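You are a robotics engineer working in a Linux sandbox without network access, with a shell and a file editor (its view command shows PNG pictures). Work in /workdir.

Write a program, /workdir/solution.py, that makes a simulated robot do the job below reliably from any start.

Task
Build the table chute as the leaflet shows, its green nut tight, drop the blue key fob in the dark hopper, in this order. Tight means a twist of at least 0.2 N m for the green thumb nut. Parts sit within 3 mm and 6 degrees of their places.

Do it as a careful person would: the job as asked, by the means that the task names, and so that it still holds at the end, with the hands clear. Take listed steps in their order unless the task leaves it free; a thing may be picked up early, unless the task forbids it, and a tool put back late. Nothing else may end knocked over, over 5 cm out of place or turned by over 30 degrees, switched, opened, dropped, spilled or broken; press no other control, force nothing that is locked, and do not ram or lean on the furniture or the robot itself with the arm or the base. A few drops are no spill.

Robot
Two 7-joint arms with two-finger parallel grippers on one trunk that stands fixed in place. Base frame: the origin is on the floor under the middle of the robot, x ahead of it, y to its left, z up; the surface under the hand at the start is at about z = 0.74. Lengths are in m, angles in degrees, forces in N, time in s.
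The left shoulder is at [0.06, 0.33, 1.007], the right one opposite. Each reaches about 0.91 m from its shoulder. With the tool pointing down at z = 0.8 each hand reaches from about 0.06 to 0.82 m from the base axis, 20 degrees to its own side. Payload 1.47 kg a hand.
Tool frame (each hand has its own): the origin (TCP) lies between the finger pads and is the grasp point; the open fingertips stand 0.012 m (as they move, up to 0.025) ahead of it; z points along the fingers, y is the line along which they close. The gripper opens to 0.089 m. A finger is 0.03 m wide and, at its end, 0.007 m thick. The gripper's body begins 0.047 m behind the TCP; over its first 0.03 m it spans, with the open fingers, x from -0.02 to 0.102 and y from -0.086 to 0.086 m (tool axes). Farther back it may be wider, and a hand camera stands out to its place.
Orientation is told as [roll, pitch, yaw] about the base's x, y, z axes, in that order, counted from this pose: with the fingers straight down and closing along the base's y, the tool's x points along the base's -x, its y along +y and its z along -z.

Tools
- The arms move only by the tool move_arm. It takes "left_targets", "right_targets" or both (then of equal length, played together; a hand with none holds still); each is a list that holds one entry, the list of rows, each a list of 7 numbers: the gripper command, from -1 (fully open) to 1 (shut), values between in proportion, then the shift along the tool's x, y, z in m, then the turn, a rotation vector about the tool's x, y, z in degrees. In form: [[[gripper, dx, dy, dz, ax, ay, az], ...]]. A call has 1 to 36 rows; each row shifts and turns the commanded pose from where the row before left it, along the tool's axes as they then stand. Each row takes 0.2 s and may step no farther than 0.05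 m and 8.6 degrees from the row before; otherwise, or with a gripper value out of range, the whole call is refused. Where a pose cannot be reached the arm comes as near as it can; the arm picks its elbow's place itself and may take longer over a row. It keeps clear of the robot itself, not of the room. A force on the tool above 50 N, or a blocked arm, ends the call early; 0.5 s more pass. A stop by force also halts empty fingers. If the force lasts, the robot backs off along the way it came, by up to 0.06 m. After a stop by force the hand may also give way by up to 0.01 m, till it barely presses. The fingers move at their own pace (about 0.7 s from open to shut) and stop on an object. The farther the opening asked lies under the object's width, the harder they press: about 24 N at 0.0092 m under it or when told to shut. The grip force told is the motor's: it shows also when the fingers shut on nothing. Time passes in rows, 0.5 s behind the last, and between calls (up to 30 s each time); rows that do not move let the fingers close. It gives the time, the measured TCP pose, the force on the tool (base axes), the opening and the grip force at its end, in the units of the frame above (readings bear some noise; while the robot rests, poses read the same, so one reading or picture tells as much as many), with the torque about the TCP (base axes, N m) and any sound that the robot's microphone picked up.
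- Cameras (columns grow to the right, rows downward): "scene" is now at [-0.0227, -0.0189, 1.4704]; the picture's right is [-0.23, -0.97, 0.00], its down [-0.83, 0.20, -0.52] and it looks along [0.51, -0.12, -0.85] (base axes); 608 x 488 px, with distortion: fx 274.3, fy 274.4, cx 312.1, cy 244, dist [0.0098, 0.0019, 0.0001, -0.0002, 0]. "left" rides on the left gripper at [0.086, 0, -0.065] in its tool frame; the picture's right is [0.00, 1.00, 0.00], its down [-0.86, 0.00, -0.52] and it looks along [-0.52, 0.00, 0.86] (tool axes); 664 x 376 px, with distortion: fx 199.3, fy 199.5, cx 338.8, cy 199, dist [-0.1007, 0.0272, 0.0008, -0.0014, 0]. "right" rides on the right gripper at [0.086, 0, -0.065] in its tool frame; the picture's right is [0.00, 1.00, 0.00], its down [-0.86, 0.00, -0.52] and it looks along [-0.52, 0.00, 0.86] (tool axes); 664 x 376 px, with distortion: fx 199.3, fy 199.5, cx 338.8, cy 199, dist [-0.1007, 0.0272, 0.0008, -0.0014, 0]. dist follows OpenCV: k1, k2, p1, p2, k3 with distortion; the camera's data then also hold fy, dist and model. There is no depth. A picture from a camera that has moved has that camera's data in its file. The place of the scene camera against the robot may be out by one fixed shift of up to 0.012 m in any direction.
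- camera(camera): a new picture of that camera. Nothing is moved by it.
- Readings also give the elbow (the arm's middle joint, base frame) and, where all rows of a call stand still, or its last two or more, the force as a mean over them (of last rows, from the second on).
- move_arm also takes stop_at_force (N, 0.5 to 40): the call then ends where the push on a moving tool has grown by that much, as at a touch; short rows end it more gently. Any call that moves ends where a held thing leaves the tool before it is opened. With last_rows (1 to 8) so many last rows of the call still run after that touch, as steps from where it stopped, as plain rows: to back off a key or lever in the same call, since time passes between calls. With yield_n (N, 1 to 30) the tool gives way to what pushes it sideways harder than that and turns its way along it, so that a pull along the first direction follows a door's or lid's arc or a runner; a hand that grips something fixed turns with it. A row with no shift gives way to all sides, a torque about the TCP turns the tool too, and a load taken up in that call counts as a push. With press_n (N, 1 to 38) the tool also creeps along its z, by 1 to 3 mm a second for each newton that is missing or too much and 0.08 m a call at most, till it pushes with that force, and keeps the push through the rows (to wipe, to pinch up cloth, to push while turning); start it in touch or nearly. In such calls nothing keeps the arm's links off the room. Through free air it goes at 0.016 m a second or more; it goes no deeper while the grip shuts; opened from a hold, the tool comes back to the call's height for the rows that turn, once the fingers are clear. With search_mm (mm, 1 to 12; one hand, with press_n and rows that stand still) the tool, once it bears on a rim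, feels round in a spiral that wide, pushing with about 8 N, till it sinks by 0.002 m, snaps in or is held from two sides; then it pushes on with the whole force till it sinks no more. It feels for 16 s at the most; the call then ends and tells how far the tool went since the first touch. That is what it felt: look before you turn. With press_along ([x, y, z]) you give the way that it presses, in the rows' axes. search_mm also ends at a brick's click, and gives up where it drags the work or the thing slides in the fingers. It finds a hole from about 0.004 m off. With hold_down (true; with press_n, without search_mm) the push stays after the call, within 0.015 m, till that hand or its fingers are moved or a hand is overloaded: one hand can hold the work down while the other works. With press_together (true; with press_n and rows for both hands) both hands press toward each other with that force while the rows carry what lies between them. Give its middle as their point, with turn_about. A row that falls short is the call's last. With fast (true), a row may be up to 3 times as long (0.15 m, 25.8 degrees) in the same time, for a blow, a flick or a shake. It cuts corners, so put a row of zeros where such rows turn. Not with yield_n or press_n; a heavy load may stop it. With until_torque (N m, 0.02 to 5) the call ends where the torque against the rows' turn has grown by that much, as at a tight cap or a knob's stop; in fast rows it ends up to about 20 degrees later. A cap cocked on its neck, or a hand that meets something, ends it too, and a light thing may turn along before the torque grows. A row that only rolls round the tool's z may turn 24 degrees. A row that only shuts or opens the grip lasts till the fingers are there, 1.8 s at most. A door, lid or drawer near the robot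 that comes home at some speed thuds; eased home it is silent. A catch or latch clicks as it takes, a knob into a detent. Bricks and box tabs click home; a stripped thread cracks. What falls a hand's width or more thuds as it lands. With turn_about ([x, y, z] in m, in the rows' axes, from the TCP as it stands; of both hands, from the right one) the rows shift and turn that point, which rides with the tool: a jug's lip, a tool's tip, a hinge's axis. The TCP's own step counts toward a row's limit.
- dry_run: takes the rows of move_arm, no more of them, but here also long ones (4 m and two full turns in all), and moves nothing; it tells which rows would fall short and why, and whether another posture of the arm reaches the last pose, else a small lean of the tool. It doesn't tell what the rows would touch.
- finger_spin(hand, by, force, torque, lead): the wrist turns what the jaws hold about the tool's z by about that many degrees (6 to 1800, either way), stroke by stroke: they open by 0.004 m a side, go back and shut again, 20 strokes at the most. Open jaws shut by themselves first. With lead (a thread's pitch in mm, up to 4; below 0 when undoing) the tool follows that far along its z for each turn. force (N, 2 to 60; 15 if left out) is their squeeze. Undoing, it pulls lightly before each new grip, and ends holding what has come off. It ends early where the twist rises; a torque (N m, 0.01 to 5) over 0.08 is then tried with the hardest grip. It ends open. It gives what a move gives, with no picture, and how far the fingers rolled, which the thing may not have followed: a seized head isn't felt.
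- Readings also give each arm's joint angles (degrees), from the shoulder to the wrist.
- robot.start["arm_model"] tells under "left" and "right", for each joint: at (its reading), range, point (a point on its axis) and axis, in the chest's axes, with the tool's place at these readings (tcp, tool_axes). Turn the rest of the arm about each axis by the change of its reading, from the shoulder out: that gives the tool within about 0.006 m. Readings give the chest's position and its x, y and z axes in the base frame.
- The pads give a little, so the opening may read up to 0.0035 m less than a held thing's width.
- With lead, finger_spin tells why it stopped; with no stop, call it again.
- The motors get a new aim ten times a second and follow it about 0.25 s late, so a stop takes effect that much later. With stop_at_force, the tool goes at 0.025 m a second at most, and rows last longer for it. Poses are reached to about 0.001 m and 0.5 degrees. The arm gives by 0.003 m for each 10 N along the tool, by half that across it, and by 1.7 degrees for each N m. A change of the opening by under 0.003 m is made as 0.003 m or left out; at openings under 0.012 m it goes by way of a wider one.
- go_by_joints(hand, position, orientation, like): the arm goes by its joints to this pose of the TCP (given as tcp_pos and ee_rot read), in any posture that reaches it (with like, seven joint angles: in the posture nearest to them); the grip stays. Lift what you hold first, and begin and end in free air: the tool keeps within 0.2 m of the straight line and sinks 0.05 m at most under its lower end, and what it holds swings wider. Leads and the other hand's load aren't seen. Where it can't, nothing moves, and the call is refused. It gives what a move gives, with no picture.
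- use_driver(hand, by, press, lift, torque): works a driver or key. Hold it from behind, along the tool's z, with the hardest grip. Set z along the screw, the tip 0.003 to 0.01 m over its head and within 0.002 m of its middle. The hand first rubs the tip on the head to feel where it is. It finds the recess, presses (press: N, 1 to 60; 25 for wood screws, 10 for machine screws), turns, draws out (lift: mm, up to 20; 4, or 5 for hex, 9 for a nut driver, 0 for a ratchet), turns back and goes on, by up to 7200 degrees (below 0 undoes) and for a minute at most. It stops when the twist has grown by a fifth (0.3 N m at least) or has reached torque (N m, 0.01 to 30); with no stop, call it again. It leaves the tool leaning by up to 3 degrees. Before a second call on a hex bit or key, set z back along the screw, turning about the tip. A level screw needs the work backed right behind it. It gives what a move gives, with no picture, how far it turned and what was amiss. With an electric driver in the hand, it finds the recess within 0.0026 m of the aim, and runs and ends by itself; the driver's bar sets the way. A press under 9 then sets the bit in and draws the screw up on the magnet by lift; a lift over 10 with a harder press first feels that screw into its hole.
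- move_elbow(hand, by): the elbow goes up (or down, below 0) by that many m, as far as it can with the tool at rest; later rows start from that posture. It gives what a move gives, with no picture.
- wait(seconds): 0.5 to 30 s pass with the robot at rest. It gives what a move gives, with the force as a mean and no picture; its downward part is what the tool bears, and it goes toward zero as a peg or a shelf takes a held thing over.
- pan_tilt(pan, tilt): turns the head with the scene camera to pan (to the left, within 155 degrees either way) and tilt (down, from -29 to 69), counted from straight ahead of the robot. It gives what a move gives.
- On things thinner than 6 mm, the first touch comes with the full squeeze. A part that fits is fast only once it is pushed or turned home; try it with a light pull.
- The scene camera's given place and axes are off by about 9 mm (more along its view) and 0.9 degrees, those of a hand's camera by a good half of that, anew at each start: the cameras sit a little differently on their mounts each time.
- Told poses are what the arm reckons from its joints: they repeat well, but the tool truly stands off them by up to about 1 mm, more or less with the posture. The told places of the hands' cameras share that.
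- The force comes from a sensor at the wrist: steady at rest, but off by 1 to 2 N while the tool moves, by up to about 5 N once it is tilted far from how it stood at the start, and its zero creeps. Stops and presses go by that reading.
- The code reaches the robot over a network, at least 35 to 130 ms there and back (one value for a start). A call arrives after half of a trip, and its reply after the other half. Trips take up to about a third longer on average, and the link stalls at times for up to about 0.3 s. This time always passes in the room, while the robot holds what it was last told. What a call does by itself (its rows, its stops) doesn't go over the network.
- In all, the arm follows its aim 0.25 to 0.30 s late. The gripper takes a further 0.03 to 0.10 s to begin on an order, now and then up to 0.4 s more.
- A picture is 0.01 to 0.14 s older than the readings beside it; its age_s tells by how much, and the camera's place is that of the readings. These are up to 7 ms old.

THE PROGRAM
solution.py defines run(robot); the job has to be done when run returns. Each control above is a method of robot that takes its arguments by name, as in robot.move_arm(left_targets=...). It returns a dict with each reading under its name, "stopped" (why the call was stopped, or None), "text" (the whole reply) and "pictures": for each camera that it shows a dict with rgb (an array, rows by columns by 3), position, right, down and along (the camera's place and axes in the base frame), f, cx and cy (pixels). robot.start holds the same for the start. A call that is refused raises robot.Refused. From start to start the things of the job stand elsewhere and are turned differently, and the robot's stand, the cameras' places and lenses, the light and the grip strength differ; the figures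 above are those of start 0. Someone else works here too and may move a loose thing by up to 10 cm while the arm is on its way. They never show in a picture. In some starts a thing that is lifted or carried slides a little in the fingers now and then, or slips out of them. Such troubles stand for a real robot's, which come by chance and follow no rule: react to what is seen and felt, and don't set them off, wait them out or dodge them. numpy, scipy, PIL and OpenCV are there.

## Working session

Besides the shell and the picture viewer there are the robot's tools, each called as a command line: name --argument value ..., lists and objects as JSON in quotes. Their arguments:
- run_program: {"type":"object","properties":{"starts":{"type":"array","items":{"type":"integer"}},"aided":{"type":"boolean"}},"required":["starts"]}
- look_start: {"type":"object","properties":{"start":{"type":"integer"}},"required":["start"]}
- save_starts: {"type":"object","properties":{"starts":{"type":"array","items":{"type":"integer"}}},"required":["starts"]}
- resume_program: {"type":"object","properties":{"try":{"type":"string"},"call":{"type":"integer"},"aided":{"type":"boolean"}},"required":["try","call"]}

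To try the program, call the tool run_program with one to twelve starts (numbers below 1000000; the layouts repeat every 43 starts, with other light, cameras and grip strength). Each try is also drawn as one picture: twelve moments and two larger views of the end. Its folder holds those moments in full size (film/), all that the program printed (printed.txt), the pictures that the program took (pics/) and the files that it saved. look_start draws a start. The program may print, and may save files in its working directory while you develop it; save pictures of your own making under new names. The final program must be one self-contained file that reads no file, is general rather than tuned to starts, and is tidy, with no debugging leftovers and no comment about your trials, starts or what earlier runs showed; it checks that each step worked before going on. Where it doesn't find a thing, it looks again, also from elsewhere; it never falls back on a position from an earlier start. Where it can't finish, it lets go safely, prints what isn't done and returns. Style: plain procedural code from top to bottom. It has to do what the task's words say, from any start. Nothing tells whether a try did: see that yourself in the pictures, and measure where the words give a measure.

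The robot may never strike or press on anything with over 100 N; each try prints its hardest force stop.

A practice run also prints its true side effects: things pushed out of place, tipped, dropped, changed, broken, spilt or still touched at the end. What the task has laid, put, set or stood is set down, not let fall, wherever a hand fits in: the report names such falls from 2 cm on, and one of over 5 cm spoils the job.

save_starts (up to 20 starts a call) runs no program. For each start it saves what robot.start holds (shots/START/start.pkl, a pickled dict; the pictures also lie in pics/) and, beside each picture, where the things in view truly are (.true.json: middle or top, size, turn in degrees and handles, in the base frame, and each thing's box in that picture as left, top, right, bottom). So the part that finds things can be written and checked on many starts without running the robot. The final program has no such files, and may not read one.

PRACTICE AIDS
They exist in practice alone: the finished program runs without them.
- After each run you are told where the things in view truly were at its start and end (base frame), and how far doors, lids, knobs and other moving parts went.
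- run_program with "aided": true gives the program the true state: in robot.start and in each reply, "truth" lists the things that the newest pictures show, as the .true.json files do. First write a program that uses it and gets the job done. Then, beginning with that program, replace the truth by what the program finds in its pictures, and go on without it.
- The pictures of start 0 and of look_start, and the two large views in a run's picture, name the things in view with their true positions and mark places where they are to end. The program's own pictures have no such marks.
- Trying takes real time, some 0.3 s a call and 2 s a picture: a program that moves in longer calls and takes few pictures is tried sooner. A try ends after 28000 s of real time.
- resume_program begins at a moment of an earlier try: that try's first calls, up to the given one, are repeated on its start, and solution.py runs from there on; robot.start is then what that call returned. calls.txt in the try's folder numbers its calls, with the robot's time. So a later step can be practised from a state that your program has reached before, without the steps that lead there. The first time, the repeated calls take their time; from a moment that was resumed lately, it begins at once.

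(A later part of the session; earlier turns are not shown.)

View /tmp/m1053.png

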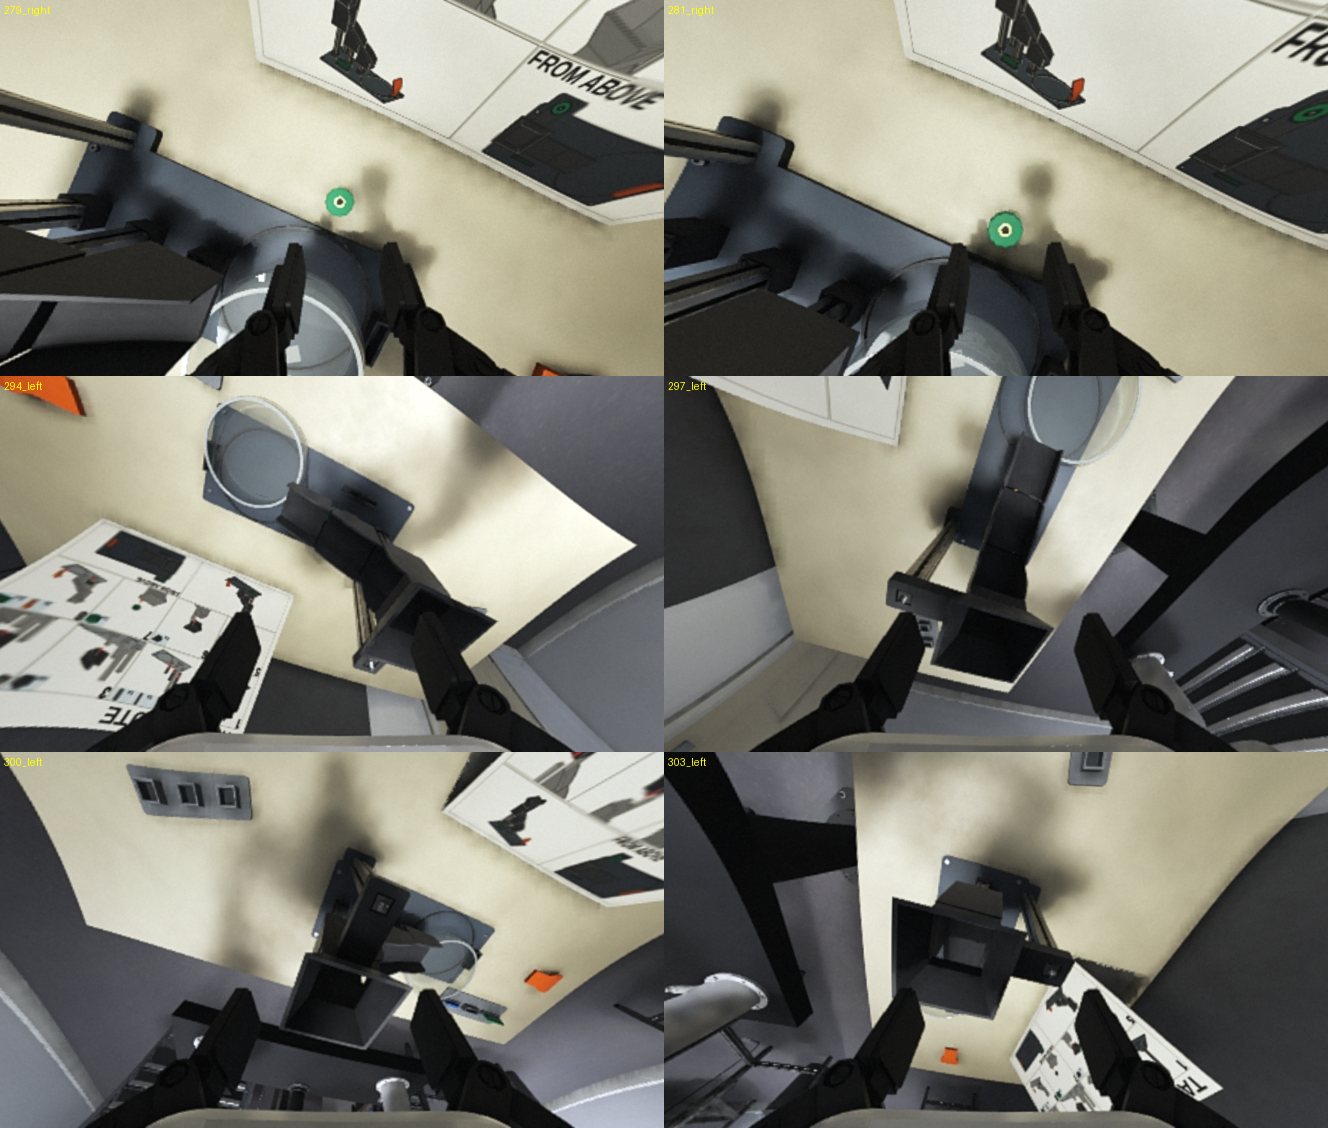

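```bash
cd /workdir && wc -l src/* && cat src/h_plan.py
```

```text
    71 src/a_head.py
   115 src/b_solid.py
    93 src/c_arm.py
   182 src/d_models.py
   230 src/e_vision.py
    94 src/f_motion.py
   308 src/g_find.py
   490 src/h_plan.py
   165 src/i_route.py
   424 src/j_work.py
  2172 total
# ---------------------------------------------------------------- where the parts belong, and how they are held

ORDER = ("short pillar", "medium pillar", "tall pillar", "low section", "medium section", "high section",
         "hopper", "nut", "guard", "sign", "fob")
SOCKET_DEPTH, SOCKET_BACK = 14.0, 6.8    # a section's socket: how deep it is, and how far uphill of the middle
STAND_OFF, LIFT = 0.08, 0.04        # a hand looks from so far behind its grip, and lifts by so much
HOVER = 0.012                       # a held part is looked at so high over the mouth of its seat
PITCH, THREAD, TIGHT = 0.001, 0.0055, 0.2       # the nut's pitch, its way down the stud, and its twist when tight
NUT_OPENING, OVER_ARM = 36.0, 0.0035            # between strokes: the opening, and the fingers' height over the hopper's arm
MOST_TILT = 72                      # how far (degrees) the fingers may point away from straight down
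FAILED = []                         # the hands and tool poses with which this step has gone wrong


def seat_of(name):
    """A part's place on the plate, and how far it goes in (m)."""
    if name in SOCKET_Y:
        x, y, z, yaw, depth = 0, SOCKET_Y[name], PLATE_TOP, 0, 18
    elif name in PILLAR_UNDER:
        pillar = PILLAR_UNDER[name]
        x, y, yaw, depth = 0, SOCKET_Y[pillar] - SOCKET_BACK, -90, SOCKET_DEPTH
        z = PLATE_TOP + PILLAR_HEIGHT[pillar] - depth
    else:
        x, y, z, yaw, depth = {"hopper": (MAST_X - HOPPER_HOLE, MAST_Y, MAST_TOP, -90, STUD_TOP - MAST_TOP),
                               "nut": (MAST_X, MAST_Y, MAST_TOP + HOPPER_ARM, 0, STUD_TOP - MAST_TOP - HOPPER_ARM),
                               "guard": (*GUARD_SLOT, PLATE_TOP, 0, 17.5), "sign": (*SIGN_SLOT, PLATE_TOP, -90, 11),
                               "fob": (MAST_X - HOPPER_HOLE, MAST_Y, MAST_TOP + 12, 45, HOPPER_RIM - 12)}[name]
    return shift(x * MM, y * MM, z * MM) @ turn("z", yaw), depth * MM


def hover_over(move):
    """Where the held thing waits over its goal; a section keeps clear of the one below it."""
    aside = 0.004 * PLACES["plate"][:3, 1] * (move["home"] and move["name"] in PILLAR_UNDER)
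    return shift(*aside) @ raised(move["goal"], move["rise"])


def likenesses(name):
    """The turns of a part that make no difference to the job."""
    middle = MODELS[name]["middle"]
    if name in SOCKET_Y:
        turns = [turn("z", yaw) @ turn("x", flip) for yaw in range(0, 360, 90) for flip in (0, 180)]
    elif name == "fob":
        turns = [turn("z", yaw) @ turn("x", flip) for yaw in range(0, 360, 45) for flip in (0, 90, 180, 270)]
    else:
        turns = [turn("z", yaw) for yaw in range(0, 360, {"nut": 15, "sign": 180}.get(name, 360))]
    return [shift(*middle) @ pose @ shift(*-middle) for pose in turns]


def homes_of(name):
    return [PLACES["plate"] @ seat_of(name)[0] @ pose for pose in likenesses(name)]


def pinches_of(name):
    """Where a part can be pinched (mm): (closing axis, width, middle of the pinch, reach past it, demerit)."""
    x, y, z = np.eye(3)
    if name in PILLAR_HEIGHT:
        return [(axis, 19.8, (0, 0, height), past, demerit)
                for end, past, demerit in ((20, 17, 0), (13, 11, 0.7), (13, 2, 2.5), (13, -4, 4))
                for height in (end, PILLAR_HEIGHT[name] - end) for axis in (x, y)]
    if name in PILLAR_UNDER:
        top, length = {"low section": (43, 64.8), "medium section": (47, 64.8), "high section": (66, 68)}[name]
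        return ([(y, 55.6, (offset, 0, top - max(offset, 0) / 2), 12, abs(offset) / 15) for offset in (0, -12, 12, -21, 21)]
                + [(y, 55.6, (offset, 0, 18), 12, 2) for offset in (16, -16)]
                + [(y, 2.8, (0, side, top + 5), 9, 5) for side in (26.4, -26.4)]
                + [(x, length, (32.4 - length / 2, side, 22), 12, 4) for side in (20, -20)])
    funnel = [turn("z", yaw)[:3, :3] for yaw in (0, 180, 270)]
    return {"hopper": [(x, 32, (0, along, 7), 5.5, abs(along - HOPPER_HOLE) / 12) for along in (HOPPER_HOLE, 72, 62)]
                      + [(side @ (0.907, 0, -0.421), 3.3, side @ (35.9, 0, 36), 8, 8) for side in funnel],
            "nut": [(turn("z", yaw)[:3, 0], 27.2, (0, 0, 8), 3.5, 0) for yaw in range(0, 180, 15)],
            "guard": [(x, 58, (0, 0.454 * (along - 54.2), along), 9, 0) for along in (52, 58, 64, 70, 76)]
                     + [(x, 40.2, (0, 0, along), 7, 1.5) for along in (12, 22, 30)],
            "sign": [(x, 60, (0, across, 26), 9, abs(across) / 12) for across in (0, 6, -6, 10, -10)]
                    + [(y, 4.8, (0, 0, 26), 9, 0)],
            "fob": [(y, 5.6, (0, 0, 13), 6, 0), (z, 18.6, (0, 0, 9.3), 4, 0), (x, 44.6, (0, 0, 12), 5, 2)]}[name]


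def tilt_of(tool):
    return np.degrees(np.arccos(np.clip(-tool[2, 2], -1, 1)))


def pad_contact(name, hold, width):
    """The area (mm2) in which the lesser pad touches the part."""
    patch = np.mgrid[-15:16, 0:1, fingertip(width) - 34.5:fingertip(width)].reshape(3, -1).T
    return min(np.sum(depth_in(MODELS[name], carry(hold, (patch + (0, side * (width / 2 - 0.8), 0)) * MM)) < 0)
               for side in (1, -1))


def grips_for(name, pose):
    """The ways to hold a thing that lies at this pose. A grip's hold is the tool's pose in the thing's frame."""
    floor = max(carry(pose, MODELS[name]["corners"])[:, 2].min(), TABLE_Z)
    grips = []
    for across, width, middle, past, demerit in pinches_of(name):
        if abs(pose[2, :3] @ across) > 0.75:
            continue
        first = unit(across[2] * across - UP) if abs(across[2]) < 0.5 else np.array([1.0, 0, 0])
        tips = box(-15.5, 15.5, -width / 2 - 7, width / 2 + 7, fingertip(width), fingertip(width)) * MM
        for angle in np.radians(np.arange(0, 360, 10)):
            along = first * np.cos(angle) + np.cross(across, first) * np.sin(angle)
            tool = pose @ pose_of((middle + along * (past - fingertip(width))) * MM,
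                                  np.c_[np.cross(across, along), across, along])
            if tilt_of(tool) > MOST_TILT:
                continue
            sunk = floor + 1.2 * MM - carry(tool, tips)[:, 2].min()
            if sunk > 0 and abs(tool[2, 0]) > 0.1:
                tool = tool @ shift(x=np.clip(sunk / tool[2, 0], -8 * MM, 8 * MM))
                sunk = floor + 1.2 * MM - carry(tool, tips)[:, 2].min()
            for lift in {max(sunk + extra * MM, 0) for extra in ((0, 3, 6.5) if name in ("guard", "sign", "fob") else (0,))}:
                hold = inverse(pose) @ raised(tool, lift)
                area = pad_contact(name, hold, width)
                if area >= 12:
                    flaw = demerit + 15 / area ** 0.5 - 0.4
                    grips += [{"name": name, "hold": hold @ turn("z", roll), "width": width, "flaw": flaw} for roll in (0, 180)
                              if gap_between(MODELS[name], np.eye(4), hand_model(width + 3), hold @ turn("z", roll), MM) > 0]
    return grips


# ---------------------------------------------------------------- room and reach

def gap_between(model, pose, other, other_pose, enough):
    """The distance between two solids, or enough if it is more than that."""
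    gap, to_other = enough, inverse(other_pose) @ pose
    for a, b, to_b in ((other, model, inverse(to_other)), (model, other, to_other)):
        if (np.abs(carry(to_b, a["middle"]) - b["middle"]) > b["half"] + np.abs(to_b[:3, :3]) @ a["half"] + enough).any():
            break
        points = carry(to_b, a["points"])
        points = points[(np.abs(points - b["middle"]) < b["half"] + enough).all(axis=1)]
        if len(points):
            gap = min(gap, depth_in(b, points).min())
    return gap


def room_for(model, pose, skip=(), enough=0.03):
    """How far a solid at this pose is from the table and from all things but those to skip."""
    gaps = [gap_between(model, pose, BODIES[name], place, enough) for name, place in PLACES.items() if name not in skip]
    return min(gaps + [enough] + [carry(pose, model["corners"])[:, 2].min() - TABLE_Z] * ("table" not in skip))


def forearm_room(hand, joints):
    """How far the wrist and the forearm are from the table and all things."""
    _, elbows, wrists = arm_poses(ARMS[hand], joints)
    points = wrists + np.linspace(0, 0.8, 7)[:, None] * (elbows - wrists)
    gaps = [depth_in(BODIES[name], carry(inverse(place), points)).min() for name, place in PLACES.items()]
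    return min(gaps + [points[:, 2].min() - TABLE_Z]) - 0.055


def openings(width):
    """The openings (mm) with which a hand may come to a thing of this width or leave it, widest first."""
    return [min(max(width + extra, 13), OPEN) for extra in (20, 12, 7)]


def reach_cost(hand, tool, ways):
    """What it costs the arm to reach this pose and the ends of the ways that lead to it; inf if it can't or keeps failing."""
    joints, cost = best_posture(ARMS[hand], tool)
    for way in ways:
        if joints is not None:
            cost = max(cost, best_posture(ARMS[hand], shift(*way) @ tool, joints)[1])
    failures = sum(hand == other and np.less(apart(tool, failed), (0.015, 25)).all() for other, failed in FAILED)
    return 0.35 * cost + (tilt_of(tool) / 35) ** 2 + 3 * failures if failures < 4 else np.inf


def crowding(hand, tool, grip, way, ways_out):
    """What the nearness of other things costs a hand at a grip, as (cost, opening, way out).

    The shut hand has to pass along the way, and the open one along one of the ways out. With the thing
    already in the hand, the fingers may brush what is beside it.
    """
    name, shut, leeway = grip["name"], hand_model(grip["width"]), 0.003 * bool(HELD)
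    joints = best_posture(ARMS[hand], tool)[0]
    best = (np.inf, None, None)
    if room_for(shut, tool, [name]) + leeway < 0.7 * MM or forearm_room(hand, joints) < 0.005:
        return best
    passing = min(room_for(shut, shift(*way * share) @ tool, [name]) for share in (0.15, 0.4, 0.7, 1))
    for k, opening in enumerate(openings(grip["width"])):
        for way_out in ways_out:
            poses = [shift(*way_out * share) @ raised(tool, 0.005) for share in (0, 0.15, 0.35, 0.65, 1)]
            room = min([passing] + [room_for(hand_model(opening), pose, [name]) for pose in poses]) + leeway
            if room > 1.5 * MM:
                best = min(best, (0.5 * k + (5 * MM / room) ** 2, opening, way_out), key=lambda entry: entry[0])
            if room - leeway > 7 * MM:
                return best
    return best


def ways_back(hand, tool):
    """The straight ways between a grip and the pose from which the hand looks at it."""
    ways = [-STAND_OFF * tool[:3, 2]] + [STAND_OFF * UP] * int(tilt_of(tool) > 5)
    return [way for way in ways if np.isfinite(reach_cost(hand, tool, [way]))]


def stop_cost(hand, grip, pose, rise, known, exact):
    """What it costs to take or leave a thing at this pose, as (cost, opening, way out); by reach alone unless exact."""
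    tool = pose @ grip["hold"]
    if tilt_of(tool) > MOST_TILT:
        return np.inf, None, None
    key = (hand, exact, round(grip["width"]), np.round(tool * 1e4).astype(int).tobytes())
    if key not in known:
        cost = reach_cost(hand, tool, [rise * UP])
        known[key] = (cost, None, None)
        if exact and np.isfinite(cost):
            extra, opening, way = crowding(hand, tool, grip, rise * UP, ways_back(hand, tool))
            known[key] = (cost + extra, opening, way)
    return known[key]


def screwed(axis, degrees):
    """The motion of the nut when it is screwed down by so many degrees about the upright through a point."""
    return shift(*axis) @ shift(z=-PITCH * degrees / 360) @ turn("z", -degrees) @ shift(*-axis)


def stroke_from(hand, tool):
    """How far (degrees) the hand can screw the nut down from this pose without letting go."""
    joints, axis = best_posture(ARMS[hand], tool)[0], homes_of("nut")[0][:3, 3]
    for degrees in range(0, 180, 15):
        turned = screwed(axis, degrees + 15) @ tool
        posture, cost = best_posture(ARMS[hand], turned, joints)
        if (cost > 7 or np.abs(posture - joints).max() > 30 or forearm_room(hand, posture) < 0.005
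                or room_for(hand_model(NUT_OPENING), turned, ["nut"]) < 0.0015):
            return degrees
        joints = posture
    return 180


def seating_cost(hand, grip, goal, known):
    """What it costs to press a part home in a makeshift or slanting grip, or to screw the nut down in short strokes."""
    tool = goal @ grip["hold"]
    if grip["name"] != "nut":
        return max(grip["flaw"] - 2.5, 0) ** 2 / 2 + (max(tilt_of(tool) - 50, 0) / 4) ** 2
    key = (hand, np.round(tool * 1e4).astype(int).tobytes())
    if key not in known:
        known[key] = stroke_from(hand, tool)
    return 180 / known[key] if known[key] >= 30 else np.inf


def best_goal(hand, grip, goals, known, limit=np.inf, onward=None):
    """The best of the goals, each a (pose, rise), for a thing in this grip, if it costs less than the limit."""
    best = None
    options = [(stop_cost(hand, grip, goal, rise, known, False)[0], k) for k, (goal, rise) in enumerate(goals)]
    for least, k in sorted(options):
        if not least < limit:
            break
        goal, rise = goals[k]
        cost, *going = stop_cost(hand, grip, goal, rise, known, True)
        if cost < limit and onward:
            cost += onward(hand, grip, goal, known)
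        if cost < limit:
            best, limit = {**grip, "cost": cost, "hand": hand, "goal": goal, "rise": rise, "going": going}, cost
    return best


def best_move(name, pose, goals, known, onward=None, enough=0.0):
    """The best hand and grip to bring a thing from its pose to one of the goals, or None.

    Onward tells what is still to pay from a goal on. The search ends early at a cost that is low enough.
    """
    best, limit = None, np.inf
    grips = [grip for grip in grips_for(name, pose) if any(tilt_of(goal @ grip["hold"]) <= MOST_TILT for goal, _ in goals)]
    starts = [(grip["flaw"] + 0.3 * (hand != BUSY["hand"]), hand, grip) for grip in grips for hand in HANDS]
    starts = [(cost + stop_cost(hand, grip, pose, LIFT, known, False)[0], cost, hand, grip) for cost, hand, grip in starts]
    for least, cost, hand, grip in sorted(starts, key=lambda entry: entry[0]):
        if not least < limit or limit < enough:
            break
        if len(goals) == 1 and not best_goal(hand, grip, goals, known, limit - least):
            continue
        taking, *coming = stop_cost(hand, grip, pose, LIFT, known, True)
        move = best_goal(hand, grip, goals, known, limit - cost - taking, onward) if cost + taking < limit else None
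        if move:
            limit = cost + taking + move["cost"]
            best = {**move, "cost": limit, "coming": coming}
    return best


# ---------------------------------------------------------------- choosing the next move

EASY = 10.0                         # a move that costs less needs no search for a better way
TABLE_FRONT = -0.22                 # nothing is set down or pushed nearer to the robot, counted from the plate
NUDGE, DISH_WALL = 0.028, 0.061     # how far the dish gives way; how far from its middle shut fingers meet its wall
SHOVED = []                         # the things that have been pushed aside; the dish gives way once at most


def home_goals(name):
    return [(home, seat_of(name)[1] + HOVER) for home in homes_of(name)]


def lies_level(name, pose):
    return max(pose[2, :3] @ stance[2, :3] for stance in STANCES[name]) > np.cos(np.radians(2))


def move_home(name, pose, known, enough=0.0):
    """The best move that brings a part from this pose straight to its place, or None. A leaning part is held less truly."""
    move = best_move(name, pose, home_goals(name), known, seating_cost, enough)
    leans = name not in ("guard", "fob") and not lies_level(name, pose)
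    return move and {**move, "home": True, "cost": move["cost"] + EASY * leans}


def table_stances(name):
    """Ways to set a thing down, in groups: its usual stance, its other ones, tilts from which it tips upright,
    and stances a little over the table, for when the fingers reach it first."""
    tilts = [resting_on(name, -(turn(axis, degrees) @ STANCES[name][0])[2, :3])
             for axis in "xy" for degrees in (30, -30, 55, -55)]
    squat = name in ("nut", "hopper", *PILLAR_UNDER)
    stances = STANCES[name][:2 if name == "guard" else None]
    return stances[:1], stances[1:], tilts * squat, [raised(stance, 0.006) for stance in stances]


def on_table(name, pose):
    return carry(inverse(PLACES["plate"]) @ pose, MODELS[name]["corners"])[:, 0].min() > TABLE_FRONT


def rests_for(name, stances):
    """Goals on the table in these stances, turned all ways, on free spots that are handy for both arms."""
    model, plate = MODELS[name], PLACES["plate"]
    spots = carry(plate, np.mgrid[-0.19:0.2:0.015, -0.38:0.62:0.02, 0:1].reshape(3, -1).T)
    room = np.min([depth_in(BODIES[other], carry(inverse(place), spots + height * UP))
                   for other, place in PLACES.items() if other != name for height in (0.004, 0.03)], axis=0)
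    merit = np.minimum(room, model["radius"] + 0.05) - 0.25 * np.linalg.norm(spots[:, :2] - (0.42, 0), axis=1)
    spots = spots[[k for k in np.argsort(-merit) if room[k] > model["half"].min() + 0.025]]
    goals = []
    for turned in (turn("z", yaw) @ stance for stance in stances for yaw in range(0, 360, 45)):
        chosen = []
        for spot in spots:
            if len(chosen) < 2 and all(np.linalg.norm(spot - other) > 0.15 for other in chosen):
                goal = set_at(name, turned, ground_under(spot))
                elsewhere = name not in PLACES or np.greater(apart(goal, PLACES[name]), (0.05, 40)).any()
                if elsewhere and on_table(name, goal) and room_for(model, goal, [name, "table"]) > 0.02:
                    chosen.append(spot)
                    goals.append((goal, 0.02))
    return goals


def move_by_table(name, known, onward_needed=True):
    """The best move to a rest on the table from which the part can go home, or at least stands better."""
    costs, usual = {}, STANCES[name][0][2, :3]

    def onward(hand, grip, goal, known):
        if goal.tobytes() not in costs:
            move = lies_level(name, goal) and move_home(name, goal, known, EASY / 2)
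            turned_up = goal[2, :3] @ usual - PLACES[name][2, :3] @ usual
            costs[goal.tobytes()] = move["cost"] if move else 40 - 5 * turned_up if turned_up > 0.3 else np.inf
        return 3 + costs[goal.tobytes()]

    for stances in table_stances(name):
        move = best_move(name, PLACES[name], rests_for(name, stances), known, onward if onward_needed else None, 2 * EASY)
        if move:
            return {**move, "home": False}
    return None


def goal_for_held(move, keep):
    """Plans anew for the held thing: to the same end if that is to be kept and can be reached, else to a rest."""
    name, hand, grip = move["name"], move["hand"], {**move, "hold": HELD["hold"]}
    best = None
    if keep and move["home"]:
        best = best_goal(hand, grip, home_goals(name), {}, onward=seating_cost)
    elif keep:
        best = best_goal(hand, grip, [(move["goal"], move["rise"])], {})
    for stances in table_stances(name):
        best = best or best_goal(hand, {**grip, "home": False}, rests_for(name, stances), {})
    return best


def loose_near(name, places):
    """The other loose things that lie near these places, nearest first."""
    gaps = {other: min(np.linalg.norm((middle_of(other) - place)[:2]) for place in places)
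            for other in ORDER + ("dish",) if other in PLACES and other not in BUILT + [name]}
    return sorted((other for other in gaps if gaps[other] < 0.17), key=gaps.get)


def taking_cost(name, pose):
    move = best_move(name, pose, [(pose, LIFT)], {}, enough=EASY)
    return move["cost"] if move else np.inf


def shut_in_by(name):
    """A later part that the hands would hardly get at once this one is home, or None."""
    place, home = PLACES[name], homes_of(name)[0]
    for other in loose_near(name, [middle_of(name, home)]):
        if other != "dish":
            PLACES[name] = home
            later = taking_cost(other, PLACES[other])
            PLACES[name] = place
            if later > EASY and later > taking_cost(other, PLACES[other]) + 3:
                return other
    return None


def in_the_way(name, cost):
    """The loose thing without which a part could go home for much less than this cost, or None."""
    for other in loose_near(name, [middle_of(name), middle_of(name, homes_of(name)[0])]):
        place = PLACES.pop(other)
        move = move_home(name, PLACES[name], {}, EASY) or cost == np.inf and move_by_table(name, {})
        PLACES[other] = place
        if move and move["cost"] + 6 < cost:
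            return other
    return None


def best_shove(name, tools, way, slack, length):
    """The best hand and tool pose for shut fingers to come up to a thing by the slack and push it on, or None.

    With no slack they stand on top of it and drag it.
    """
    options, push, shut = [], way * (slack + length), {"name": name, "width": 0}
    for tool in tools:
        if all(room_for(hand_model(0), shift(*push * share) @ tool, [name], MM) > 0.7 * MM for share in (0, 1, 0.5)):
            for hand in HANDS:
                cost = reach_cost(hand, tool, [push, STAND_OFF * UP])
                if np.isfinite(cost):
                    extra, _, way_out = crowding(hand, raised(tool, 0.005), shut, push, ways_back(hand, tool))
                    options.append({"name": name, "hand": hand, "tool": tool, "way": way, "slack": slack, "length": length,
                                    "way out": way_out, "cost": cost + extra})
    return min((option for option in options if np.isfinite(option["cost"])), key=lambda option: option["cost"], default=None)


def shove_dish(name):
    """The push against its inner wall that slides the dish a little away from where a part lies or belongs, or None."""
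    ends = [middle_of(name), middle_of(name, homes_of(name)[0])]
    away = unit(min(((middle_of("dish") - end) * (1, 1, 0) for end in ends), key=np.linalg.norm))
    way = max((turn("z", yaw)[:3, :3] @ away for yaw in (0, 20, -20, 40, -40)),
              key=lambda way: room_for(BODIES["dish"], shift(*way * NUDGE) @ PLACES["dish"], ["dish", "plate", "table"], 0.005))
    x, y, z = middle_of("dish") + way * 0.035 + (0, 0, fingertip(0) * MM - 0.024)
    tools = [fingers_down(x, y, z, np.degrees(np.arctan2(way[1], way[0])) + side) for side in (90, -90)]
    return best_shove("dish", tools, way, DISH_WALL - 0.035, NUDGE)


def tips_of(tool):
    return carry(tool, box(-15.5, 15.5, -7, 7, fingertip(0), fingertip(0)) * MM)


def poised_behind(name, tool, way):
    """The tool pose, moved to bring its shut fingertips just over the ground and just behind a thing, seen along a way."""
    tips = tips_of(tool)
    tip, lowest = np.r_[tips[:, :2].mean(axis=0), tips[:, 2].min()], carry(PLACES[name], MODELS[name]["corners"])[:, 2].min()
    for back in np.arange(0.012, 0.12, 0.004):
        x, y, z = ground_under(middle_of(name) - back * way)
        poised = shift(*np.array([x, y, max(z, lowest) + 1.5 * MM]) - tip) @ tool
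        if gap_between(MODELS[name], PLACES[name], hand_model(0), poised, 0.004) > 0.003:
            break
    return poised


def poised_on(name, tool, way):
    """The tool pose, moved to bring its shut fingertips' lowest edge just over a flat thing, a little ahead of its middle."""
    tips, corners = tips_of(tool), carry(PLACES[name], MODELS[name]["corners"])
    edge = tips[tips[:, 2] < tips[:, 2].min() + MM].mean(axis=0)
    spot = middle_of(name) + 0.2 * np.ptp(corners @ way) * way
    return shift(*np.r_[spot[:2], corners[:, 2].max() + MM] - edge) @ tool


def shove_free(name):
    """The push or drag that brings a part out to where it can be gripped or, failing that, farther from the chute; or None."""
    place, runs = PLACES[name], []
    least = min(room_for(MODELS[name], raised(place, 0.002), [name, "table"]), MM) - MM
    flat = np.ptp(carry(place, MODELS[name]["corners"])[:, 2]) < 0.022
    for way in (turn("z", yaw)[:3, 0] for yaw in range(0, 360, 30)):
        for length in np.arange(0.01, 0.061, 0.01):
            end = shift(*way * length) @ place
            if room_for(MODELS[name], raised(end, 0.002), [name, "table"]) < least or not (on_table(name, end) or way[0] > 0.4):
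                break
            if round(length / 0.01) % 2 == 0:
                off_chute = abs(carry(inverse(PLACES["plate"]), middle_of(name, end))[0])
                runs.append((min(taking_cost(name, end), 30) - 40 * min(off_chute, 0.12) - 40 * length, length, way))
    for _, length, way in sorted(runs, key=lambda entry: entry[0]):
        for poised, slack in [(poised_behind, 0.005)] + [(poised_on, 0)] * int(flat):
            for tilt in (0, 25, 45, 55, 65):
                tools = [turn("z", yaw) @ turn("y", tilt) @ fingers_down(0, 0, 0, roll)
                         for yaw in range(0, 360, 15) for roll in range(0, 360 if tilt else 1, 90)]
                shove = best_shove(name, [poised(name, tool, way) for tool in tools], way, slack, length)
                if shove:
                    return shove
    return None


def next_move(name):
    """The move that brings a part home or, where that is hard, the move or push that makes it easier; or None."""
    other = shut_in_by(name)
    aside = other and move_by_table(other, {}, False)
    if aside:
        return aside
    known = {}
    move = move_home(name, PLACES[name], known)
    if move is None or move["cost"] > EASY:
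        options = [option for option in (move, move_by_table(name, known)) if option]
        move = min(options, key=lambda option: option["cost"], default=None)
        other = in_the_way(name, move["cost"] if move else np.inf)
        if other == "dish":
            aside = other not in SHOVED and shove_dish(name)
        elif other:
            aside = move_by_table(other, {}, False)
    return aside or move or move_by_table(name, known, False) or SHOVED.count(name) < 4 and shove_free(name) or None
```

```bash
cd /workdir && cat src/a_head.py src/b_solid.py; cat dev/t50.py dev/mkres.py dev/env.py mk.sh
```

```text
"""Builds the table chute from its leaflet, tightens its nut and drops the key fob in its hopper.

Every thing is a small solid model. The hand cameras fit these models to the edges in their
pictures, a planner picks grips that the arms reach without touching anything else, and each
part is felt home and then looked at before the next one is fetched.
"""
import cv2
import numpy as np
from scipy.optimize import linprog
from scipy.spatial import ConvexHull
from scipy.spatial.transform import Rotation

MM = 0.001
UP = np.array([0.0, 0.0, 1.0])
FINGERS_DOWN = np.diag([-1.0, 1.0, -1.0])
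HANDS = ("left", "right")


# ---------------------------------------------------------------- poses (4 x 4 matrices)

def pose_of(place=(0, 0, 0), axes=None):
    pose = np.eye(4)
    pose[:3, 3] = place
    if axes is not None:
        pose[:3, :3] = axes
    return pose


def shift(x=0.0, y=0.0, z=0.0):
    return pose_of((x, y, z))


def turn(axis, degrees):
    c, s = np.cos(np.radians(degrees)), np.sin(np.radians(degrees))
    i, j = {"x": (1, 2), "y": (2, 0), "z": (0, 1)}[axis]
    pose = np.eye(4)
    pose[i, i], pose[i, j], pose[j, i], pose[j, j] = c, -s, s, c
    return pose


def inverse(pose):
    return pose_of(-pose[:3, :3].T @ pose[:3, 3], pose[:3, :3].T)


def carry(pose, points):
    return points @ pose[:3, :3].T + pose[:3, 3]


def raised(pose, height):
    return shift(z=height) @ pose


def from_step(step):
    """The pose for a shift (m) followed by a rotation vector (rad)."""
    return pose_of(step[:3], cv2.Rodrigues(np.array(step[3:6], float))[0])


def to_step(pose):
    return np.r_[pose[:3, 3], Rotation.from_matrix(pose[:3, :3]).as_rotvec()]


def apart(a, b):
    """Distance (m) and angle (degrees) between two poses."""
    step = to_step(inverse(a) @ b)
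    return np.linalg.norm(step[:3]), np.degrees(np.linalg.norm(step[3:]))


def unit(vectors):
    return vectors / np.maximum(np.linalg.norm(vectors, axis=-1, keepdims=True), 1e-12)


# ---------------------------------------------------------------- solids: unions of convex pieces

def box(x0, x1, y0, y1, z0, z1):
    return np.array([(x, y, z) for x in (x0, x1) for y in (y0, y1) for z in (z0, z1)], float)


def upright(outline, z0, z1):
    return np.array([(x, y, z) for z in (z0, z1) for x, y in outline], float)


def sideways(profile, y0, y1):
    return np.array([(x, y, z) for y in (y0, y1) for x, z in profile], float)


def circle(radius, count, x=0.0, y=0.0):
    angles = np.arange(count) * 2 * np.pi / count
    return np.c_[x + radius * np.cos(angles), y + radius * np.sin(angles)]


def cut_corners(x0, x1, y0, y1, cut):
    return [(x0 + cut, y0), (x1 - cut, y0), (x1, y0 + cut), (x1, y1 - cut),
            (x1 - cut, y1), (x0 + cut, y1), (x0, y1 - cut), (x0, y0 + cut)]


def walls(x, y, levels):
    """Four walls round (x, y). A level is (z, inner half x, inner half y, outer half x, outer half y)."""
    corners = [(1, 1), (-1, 1), (-1, -1), (1, -1), (1, 1)]
    return [np.array([(x + sx * level[k], y + sy * level[k + 1], level[0])
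                      for sx, sy in corners[side:side + 2] for level in levels for k in (1, 3)])
            for side in range(4)]


def convex_piece(corners):
    """The planes of a convex piece, and its edges as (corner, corner, plane, plane)."""
    hull = ConvexHull(corners)
    planes, face_of = [], []
    for plane in hull.equations:
        same = [k for k, known in enumerate(planes) if plane[:3] @ known[:3] > 0.99995]
        if not same:
            planes.append(plane)
        face_of.append(same[0] if same else len(planes) - 1)
    edges = []
    for k, triangle in enumerate(hull.simplices):
        for corner, other in enumerate(hull.neighbors[k]):
            if other > k and face_of[other] != face_of[k]:
                edges.append((*np.delete(triangle, corner), face_of[k], face_of[other]))
    return np.array(planes), edges


def depth_in(model, points):
    """How far each point lies outside the solid (below 0: inside)."""
    heights = points @ model["planes"][:, :3].T + model["planes"][:, 3]
    return np.maximum.reduceat(heights, model["first"], axis=1).min(axis=1)


def solid(pieces, spacing=2.0, marks=()):
    """A model from convex pieces (mm), with sample points along the edges that show.

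    Marks are further lines on its faces, each as (one end, other end, the face's normal).
    """
    pieces = [piece * MM for piece in pieces]
    hulls = [convex_piece(piece) for piece in pieces]
    corners = np.vstack(pieces)
    middle = (corners.min(axis=0) + corners.max(axis=0)) / 2
    model = {"corners": corners, "middle": middle, "half": corners.max(axis=0) - middle,
             "radius": np.linalg.norm(corners - middle, axis=1).max(),
             "cuts": np.cumsum([len(piece) for piece in pieces[:-1]]),
             "planes": np.vstack([planes for planes, _ in hulls]),
             "first": np.cumsum([0] + [len(planes) for planes, _ in hulls[:-1]])}
    lines = [(piece[a], piece[b], planes[left, :3], planes[right, :3], 0)
             for piece, (planes, edges) in zip(pieces, hulls) for a, b, left, right in edges]
    lines += [(np.array(a) * MM, np.array(b) * MM, normal, normal, 1) for a, b, normal in marks]
    rows = []
    for a, b, left, right, is_mark in lines:
        count = int(round(np.linalg.norm(b - a) / (spacing * MM)))
        rows += [np.r_[a + (k + 0.5) / count * (b - a), unit(b - a), left, right, is_mark] for k in range(count)]
    points, along, left, right, is_mark = np.split(np.array(rows), [3, 6, 9, 12], axis=1)
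    is_mark = is_mark[:, 0] > 0
    shows, seam = np.zeros((2, len(points)), bool)
    for face, other in ((left, right), (right, left)):
        inward = 0.3 * MM * unit(face * np.sum(face * other, axis=1, keepdims=True) - other)
        above = 0.05 * MM * face
        bare = depth_in(model, points + inward + above) > 0
        flush = (depth_in(model, points - inward + above) > 0) & (depth_in(model, points - inward - above) < 0)
        shows |= bare
        seam |= bare & flush
    keep = np.flatnonzero(shows & ~seam | is_mark)
    keep = keep[np.sort(np.unique(np.round(points[keep] / (0.2 * MM)), axis=0, return_index=True)[1])]
    model.update(points=points[keep], along=along[keep], left=left[keep], right=right[keep],
                 sharp=(is_mark | (np.sum(left * right, axis=1) < 0.85))[keep])
    return model


def hidden_by(model, eye, points):
    """Which points the solid hides from the eye; both are given in the solid's frame."""
    start = model["planes"][:, :3] @ eye + model["planes"][:, 3] + 0.1 * MM
    slope = (points - eye) @ model["planes"][:, :3].T
    slope[np.abs(slope) < 1e-12] = 1e-12
    reach = -start / slope
    enter = np.maximum.reduceat(np.where(slope < 0, reach, 0.0), model["first"], axis=1)
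    leave = np.minimum.reduceat(np.where(slope > 0, reach, 1.0), model["first"], axis=1)
    return (enter < leave).any(axis=1)


def edges_seen(model, eye):
    """The edge samples that an eye in the solid's frame sees, and which of them are outlines."""
    sight = unit(eye - model["points"])
    left, right = np.sum(sight * model["left"], axis=1), np.sum(sight * model["right"], axis=1)
    outline = left * right < 0
    crease = (np.minimum(left, right) > 0.12) & model["sharp"]
    index = np.flatnonzero(outline | crease)
    index = index[~hidden_by(model, eye, model["points"][index])]
    return index, outline[index]


from env import *
import sys,collections
S=shots('035_start1034');st=pickle.load(open('shots/%d/start.pkl'%(1034%43),'rb'))
for h in HANDS: ARMS[h]=arm_geometry(st,h);GRIPS[h]=OPEN
v=restore(S[342]);P=PLACES['plate']
def go(a):
    xy,yaw=a
    name='nut';PLACES[name]=P@shift(xy[0]*MM,xy[1]*MM,8*MM);out=[str(a)];way=turn('z',yaw)[:3,0]
    for off in (0,0.003,0.006):
      C=collections.Counter();ok=[]
      for tilt in (15,25,35,45,55,65):
        for y in range(0,360,15):
            for roll in range(0,360,30):
                tool=shift(*way*off)@poised_on(name,turn('z',y)@turn('y',tilt)@fingers_down(0,0,0,roll),way)
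                if min(room_for(hand_model(0), shift(*way*0.03*share) @ tool, [name]) for share in (0, 0.5, 1))<0.7*MM: C['room']+=1;continue
                if not any(np.isfinite(reach_cost(h,tool,[way*0.03,STAND_OFF*UP])) for h in HANDS): C['reach']+=1;continue
                sh=best_shove(name,[tool],way,0,0.03)
                if sh: ok.append((round(sh['cost'],1),sh['hand'][0],tilt,y,roll))
                else: C['crowd']+=1
      out.append('  off %s %s %d %s'%(off,dict(C),len(ok),sorted(ok)[:8]))
    return '\n'.join(out).replace('np.float64','')
pmap(go,eval(sys.argv[1]))
"mkres.py RUN SHOTCALL BODY : builds solution.py with the state of that logged look, for resume_program"
import sys,pickle,base64,subprocess
exec(open('dev/env.py').read())
run,call,body=sys.argv[1],int(sys.argv[2]),sys.argv[3]
s=[x for x in pickle.load(open(f'runs/{run}/shots.pkl','rb')) if x['call']<=call][-1]
st=pickle.load(open('shots/%d/start.pkl'%(int(run.split('start')[1].split('_')[0])%43),'rb'))
L=lambda d:{k:np.asarray(v).tolist() if isinstance(v,np.ndarray) else v for k,v in d.items()}
state=dict(p=L(s['places']),m=L(s['mounts']),h=L(s['held']),b=s['built'],busy=s['hand'],a={h:L(arm_geometry(st,h)) for h in HANDS})
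open('/tmp/res.py','w').write('''
def _resume(robot):
    S=%r
    A=lambda d:{k:np.array(v) if isinstance(v,list) else v for k,v in d.items()}
    note(robot.start);PLACES.update(A(S['p']));MOUNTS.update(A(S['m']));HELD.update(A(S['h']));BUILT[:]=S['b'];BUSY['hand']=S['busy']
    for h in HANDS: ARMS[h]=A(S['a'][h]);GRIPS[h]=0.0 if HELD and h==S['busy'] else width_of(h)
'''%state+open(body).read())
subprocess.run(['./mk.sh','/tmp/res.py'])
import sys,os,pickle,time,glob,json
os.environ.setdefault('OMP_NUM_THREADS','1');os.environ.setdefault('OPENBLAS_NUM_THREADS','1')
sys.path.insert(0,'/workdir/dev')
for _f in sorted(glob.glob('/workdir/src/*.py')): exec(compile(open(_f).read(),_f,'exec'))
from mont import mont
def heading(pose):
    return np.degrees(np.arctan2(pose[1, 0], pose[0, 0]))


np.set_printoptions(precision=3,suppress=True,linewidth=170)
cv2.setNumThreads(1)
def truth(s):
    D={}
    for f in glob.glob(f'/workdir/shots/{s%43}/pics/*.true.json'):
        for t in json.load(open(f))['things']: D[t['name']+('T' if 'top' in t else '')]=t
    return D
def overlay(v,items,z=1.0,c=None,size=None,flip=True,g=0.7):
    H,W=v['image'].shape[:2];size=size or (int(W*z),int(H*z));c=(W/2,H/2) if c is None else c;s=-z if flip else z
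    A=np.array([[s,0,size[0]/2-s*c[0]],[0,s,size[1]/2-s*c[1]]])
    im=cv2.warpAffine((255*(np.clip(v['image'][:,:,::-1],0,255)/255.)**g).astype(np.uint8),A,size,flags=cv2.INTER_CUBIC)
    for it in items:
        m,T=it[:2];_,px,_,_=visible_edges(v,m,T,*it[2:])
        for q in px: cv2.circle(im,tuple(int(x*16) for x in A@np.r_[q,1]),10,(0,0,255),-1,cv2.LINE_AA,4)
    return im
import multiprocessing as mp
plates=pickle.load(open('dev/plates.pkl','rb'))
def load(s,cal=False):
    MOUNTS.update({h:np.eye(4) for h in HANDS});PLACES.clear()
    V=[make_view(*l) for l in pickle.load(open(f'data/survey_{s}.pkl','rb'))]
    if cal:
        M,T=pickle.load(open(f'data/cal_{s}.pkl','rb'));MOUNTS.update(M);PLACES['plate']=T
    return V
SS=sorted(int(f.split('_')[1][:-4]) for f in glob.glob('data/survey_*'))
TN={"short pillar":"short pillar","medium pillar":"medium pillar","tall pillar":"tall pillar","low section":"low slide section","medium section":"medium slide section","high section":"high-walled slide section","hopper":"dark hopper","nut":"green thumb nut","guard":"orange dish guard","sign":"green sign","fob":"blue key fob","dish":"clear dish","print board":"print board","pillar board":"pillar board","leaflet":"chute leaflet"}
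def err(s,n,T):
    t=truth(s).get(TN.get(n))
    if t is None: return '?'
    return '%s %d'%(','.join(map(str,((carry(T,MODELS[n]['middle'])-t['centre'])*1000).round().astype(int))),(heading(T)-t['yaw']+180)%360-180)
def pmap(f,L):
    with mp.Pool(2) as P:
        for o in P.imap(f,L): print(o,flush=True)
def true_scene(s):
    "PLACES from the truth files, else from the survey"
    st=pickle.load(open(f'shots/{s}/start.pkl','rb'))
    for h in HANDS: ARMS[h]=arm_geometry(st,h);GRIPS[h]=OPEN
    note(st);PLACES.clear()
    if os.path.exists(f'data/pl_{s}.pkl'): PLACES.update(pickle.load(open(f'data/pl_{s}.pkl','rb')))
    else: return False
    return True
def desc(m,pose):
    if m is None: return 'NONE'
    if 'way' in m: return 'SHOVE %s c%.1f'%(m['name'],m['cost'])
    a,b=pose@m['hold'],m['goal']@m['hold']
    return '%s c%.1f w%.0f tilt %.0f/%.0f cam %.0f/%.0f open %.0f/%.0f'%(m['hand'][0],m['cost'],m['width'],tilt_of(a),tilt_of(b),heading(a),heading(b),m['coming'][0],m['going'][0])+('' if m.get('home',1) else ' TABLE %s'%m['goal'][:3,3].round(2))
def shots(run):
    "the logged looks of a run, by call number"
    d=glob.glob(f'runs/{run}*')[0] if not os.path.isdir(str(run)) else run
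    F=sorted((f for f in glob.glob(d+'/pics/*.png') if not os.path.basename(f).startswith('000_') and 'scene' not in f),key=lambda f:int(os.path.basename(f).split('_')[0]))
    L=pickle.load(open(d+'/shots.pkl','rb'));F=F[len(F)-len(L):]
    return {s['call']:dict(s,file=f) for s,f in zip(L,F)}
def restore(s):
    PLACES.clear();PLACES.update(s['places']);MOUNTS.update(s['mounts']);HELD.clear();HELD.update(s['held']);BUILT[:]=s['built'];READING.update(s['reading'])
    rgb=cv2.imread(s['file'])[:,:,::-1]
    return make_view(s['hand'],dict(s['pic'],rgb=rgb),s['tool'],s['width'])
def grid(ims,n,path='view/a.png'):
    while len(ims)%n: ims.append(ims[0]*0)
    cv2.imwrite(path,np.vstack([np.hstack(ims[k:k+n]) for k in range(0,len(ims),n)]))
#!/bin/sh
cd /workdir && cat src/*.py $1 dev/tail.py > solution.py && python3 -c "import ast;ast.parse(open('solution.py').read())" && wc -l solution.py
```

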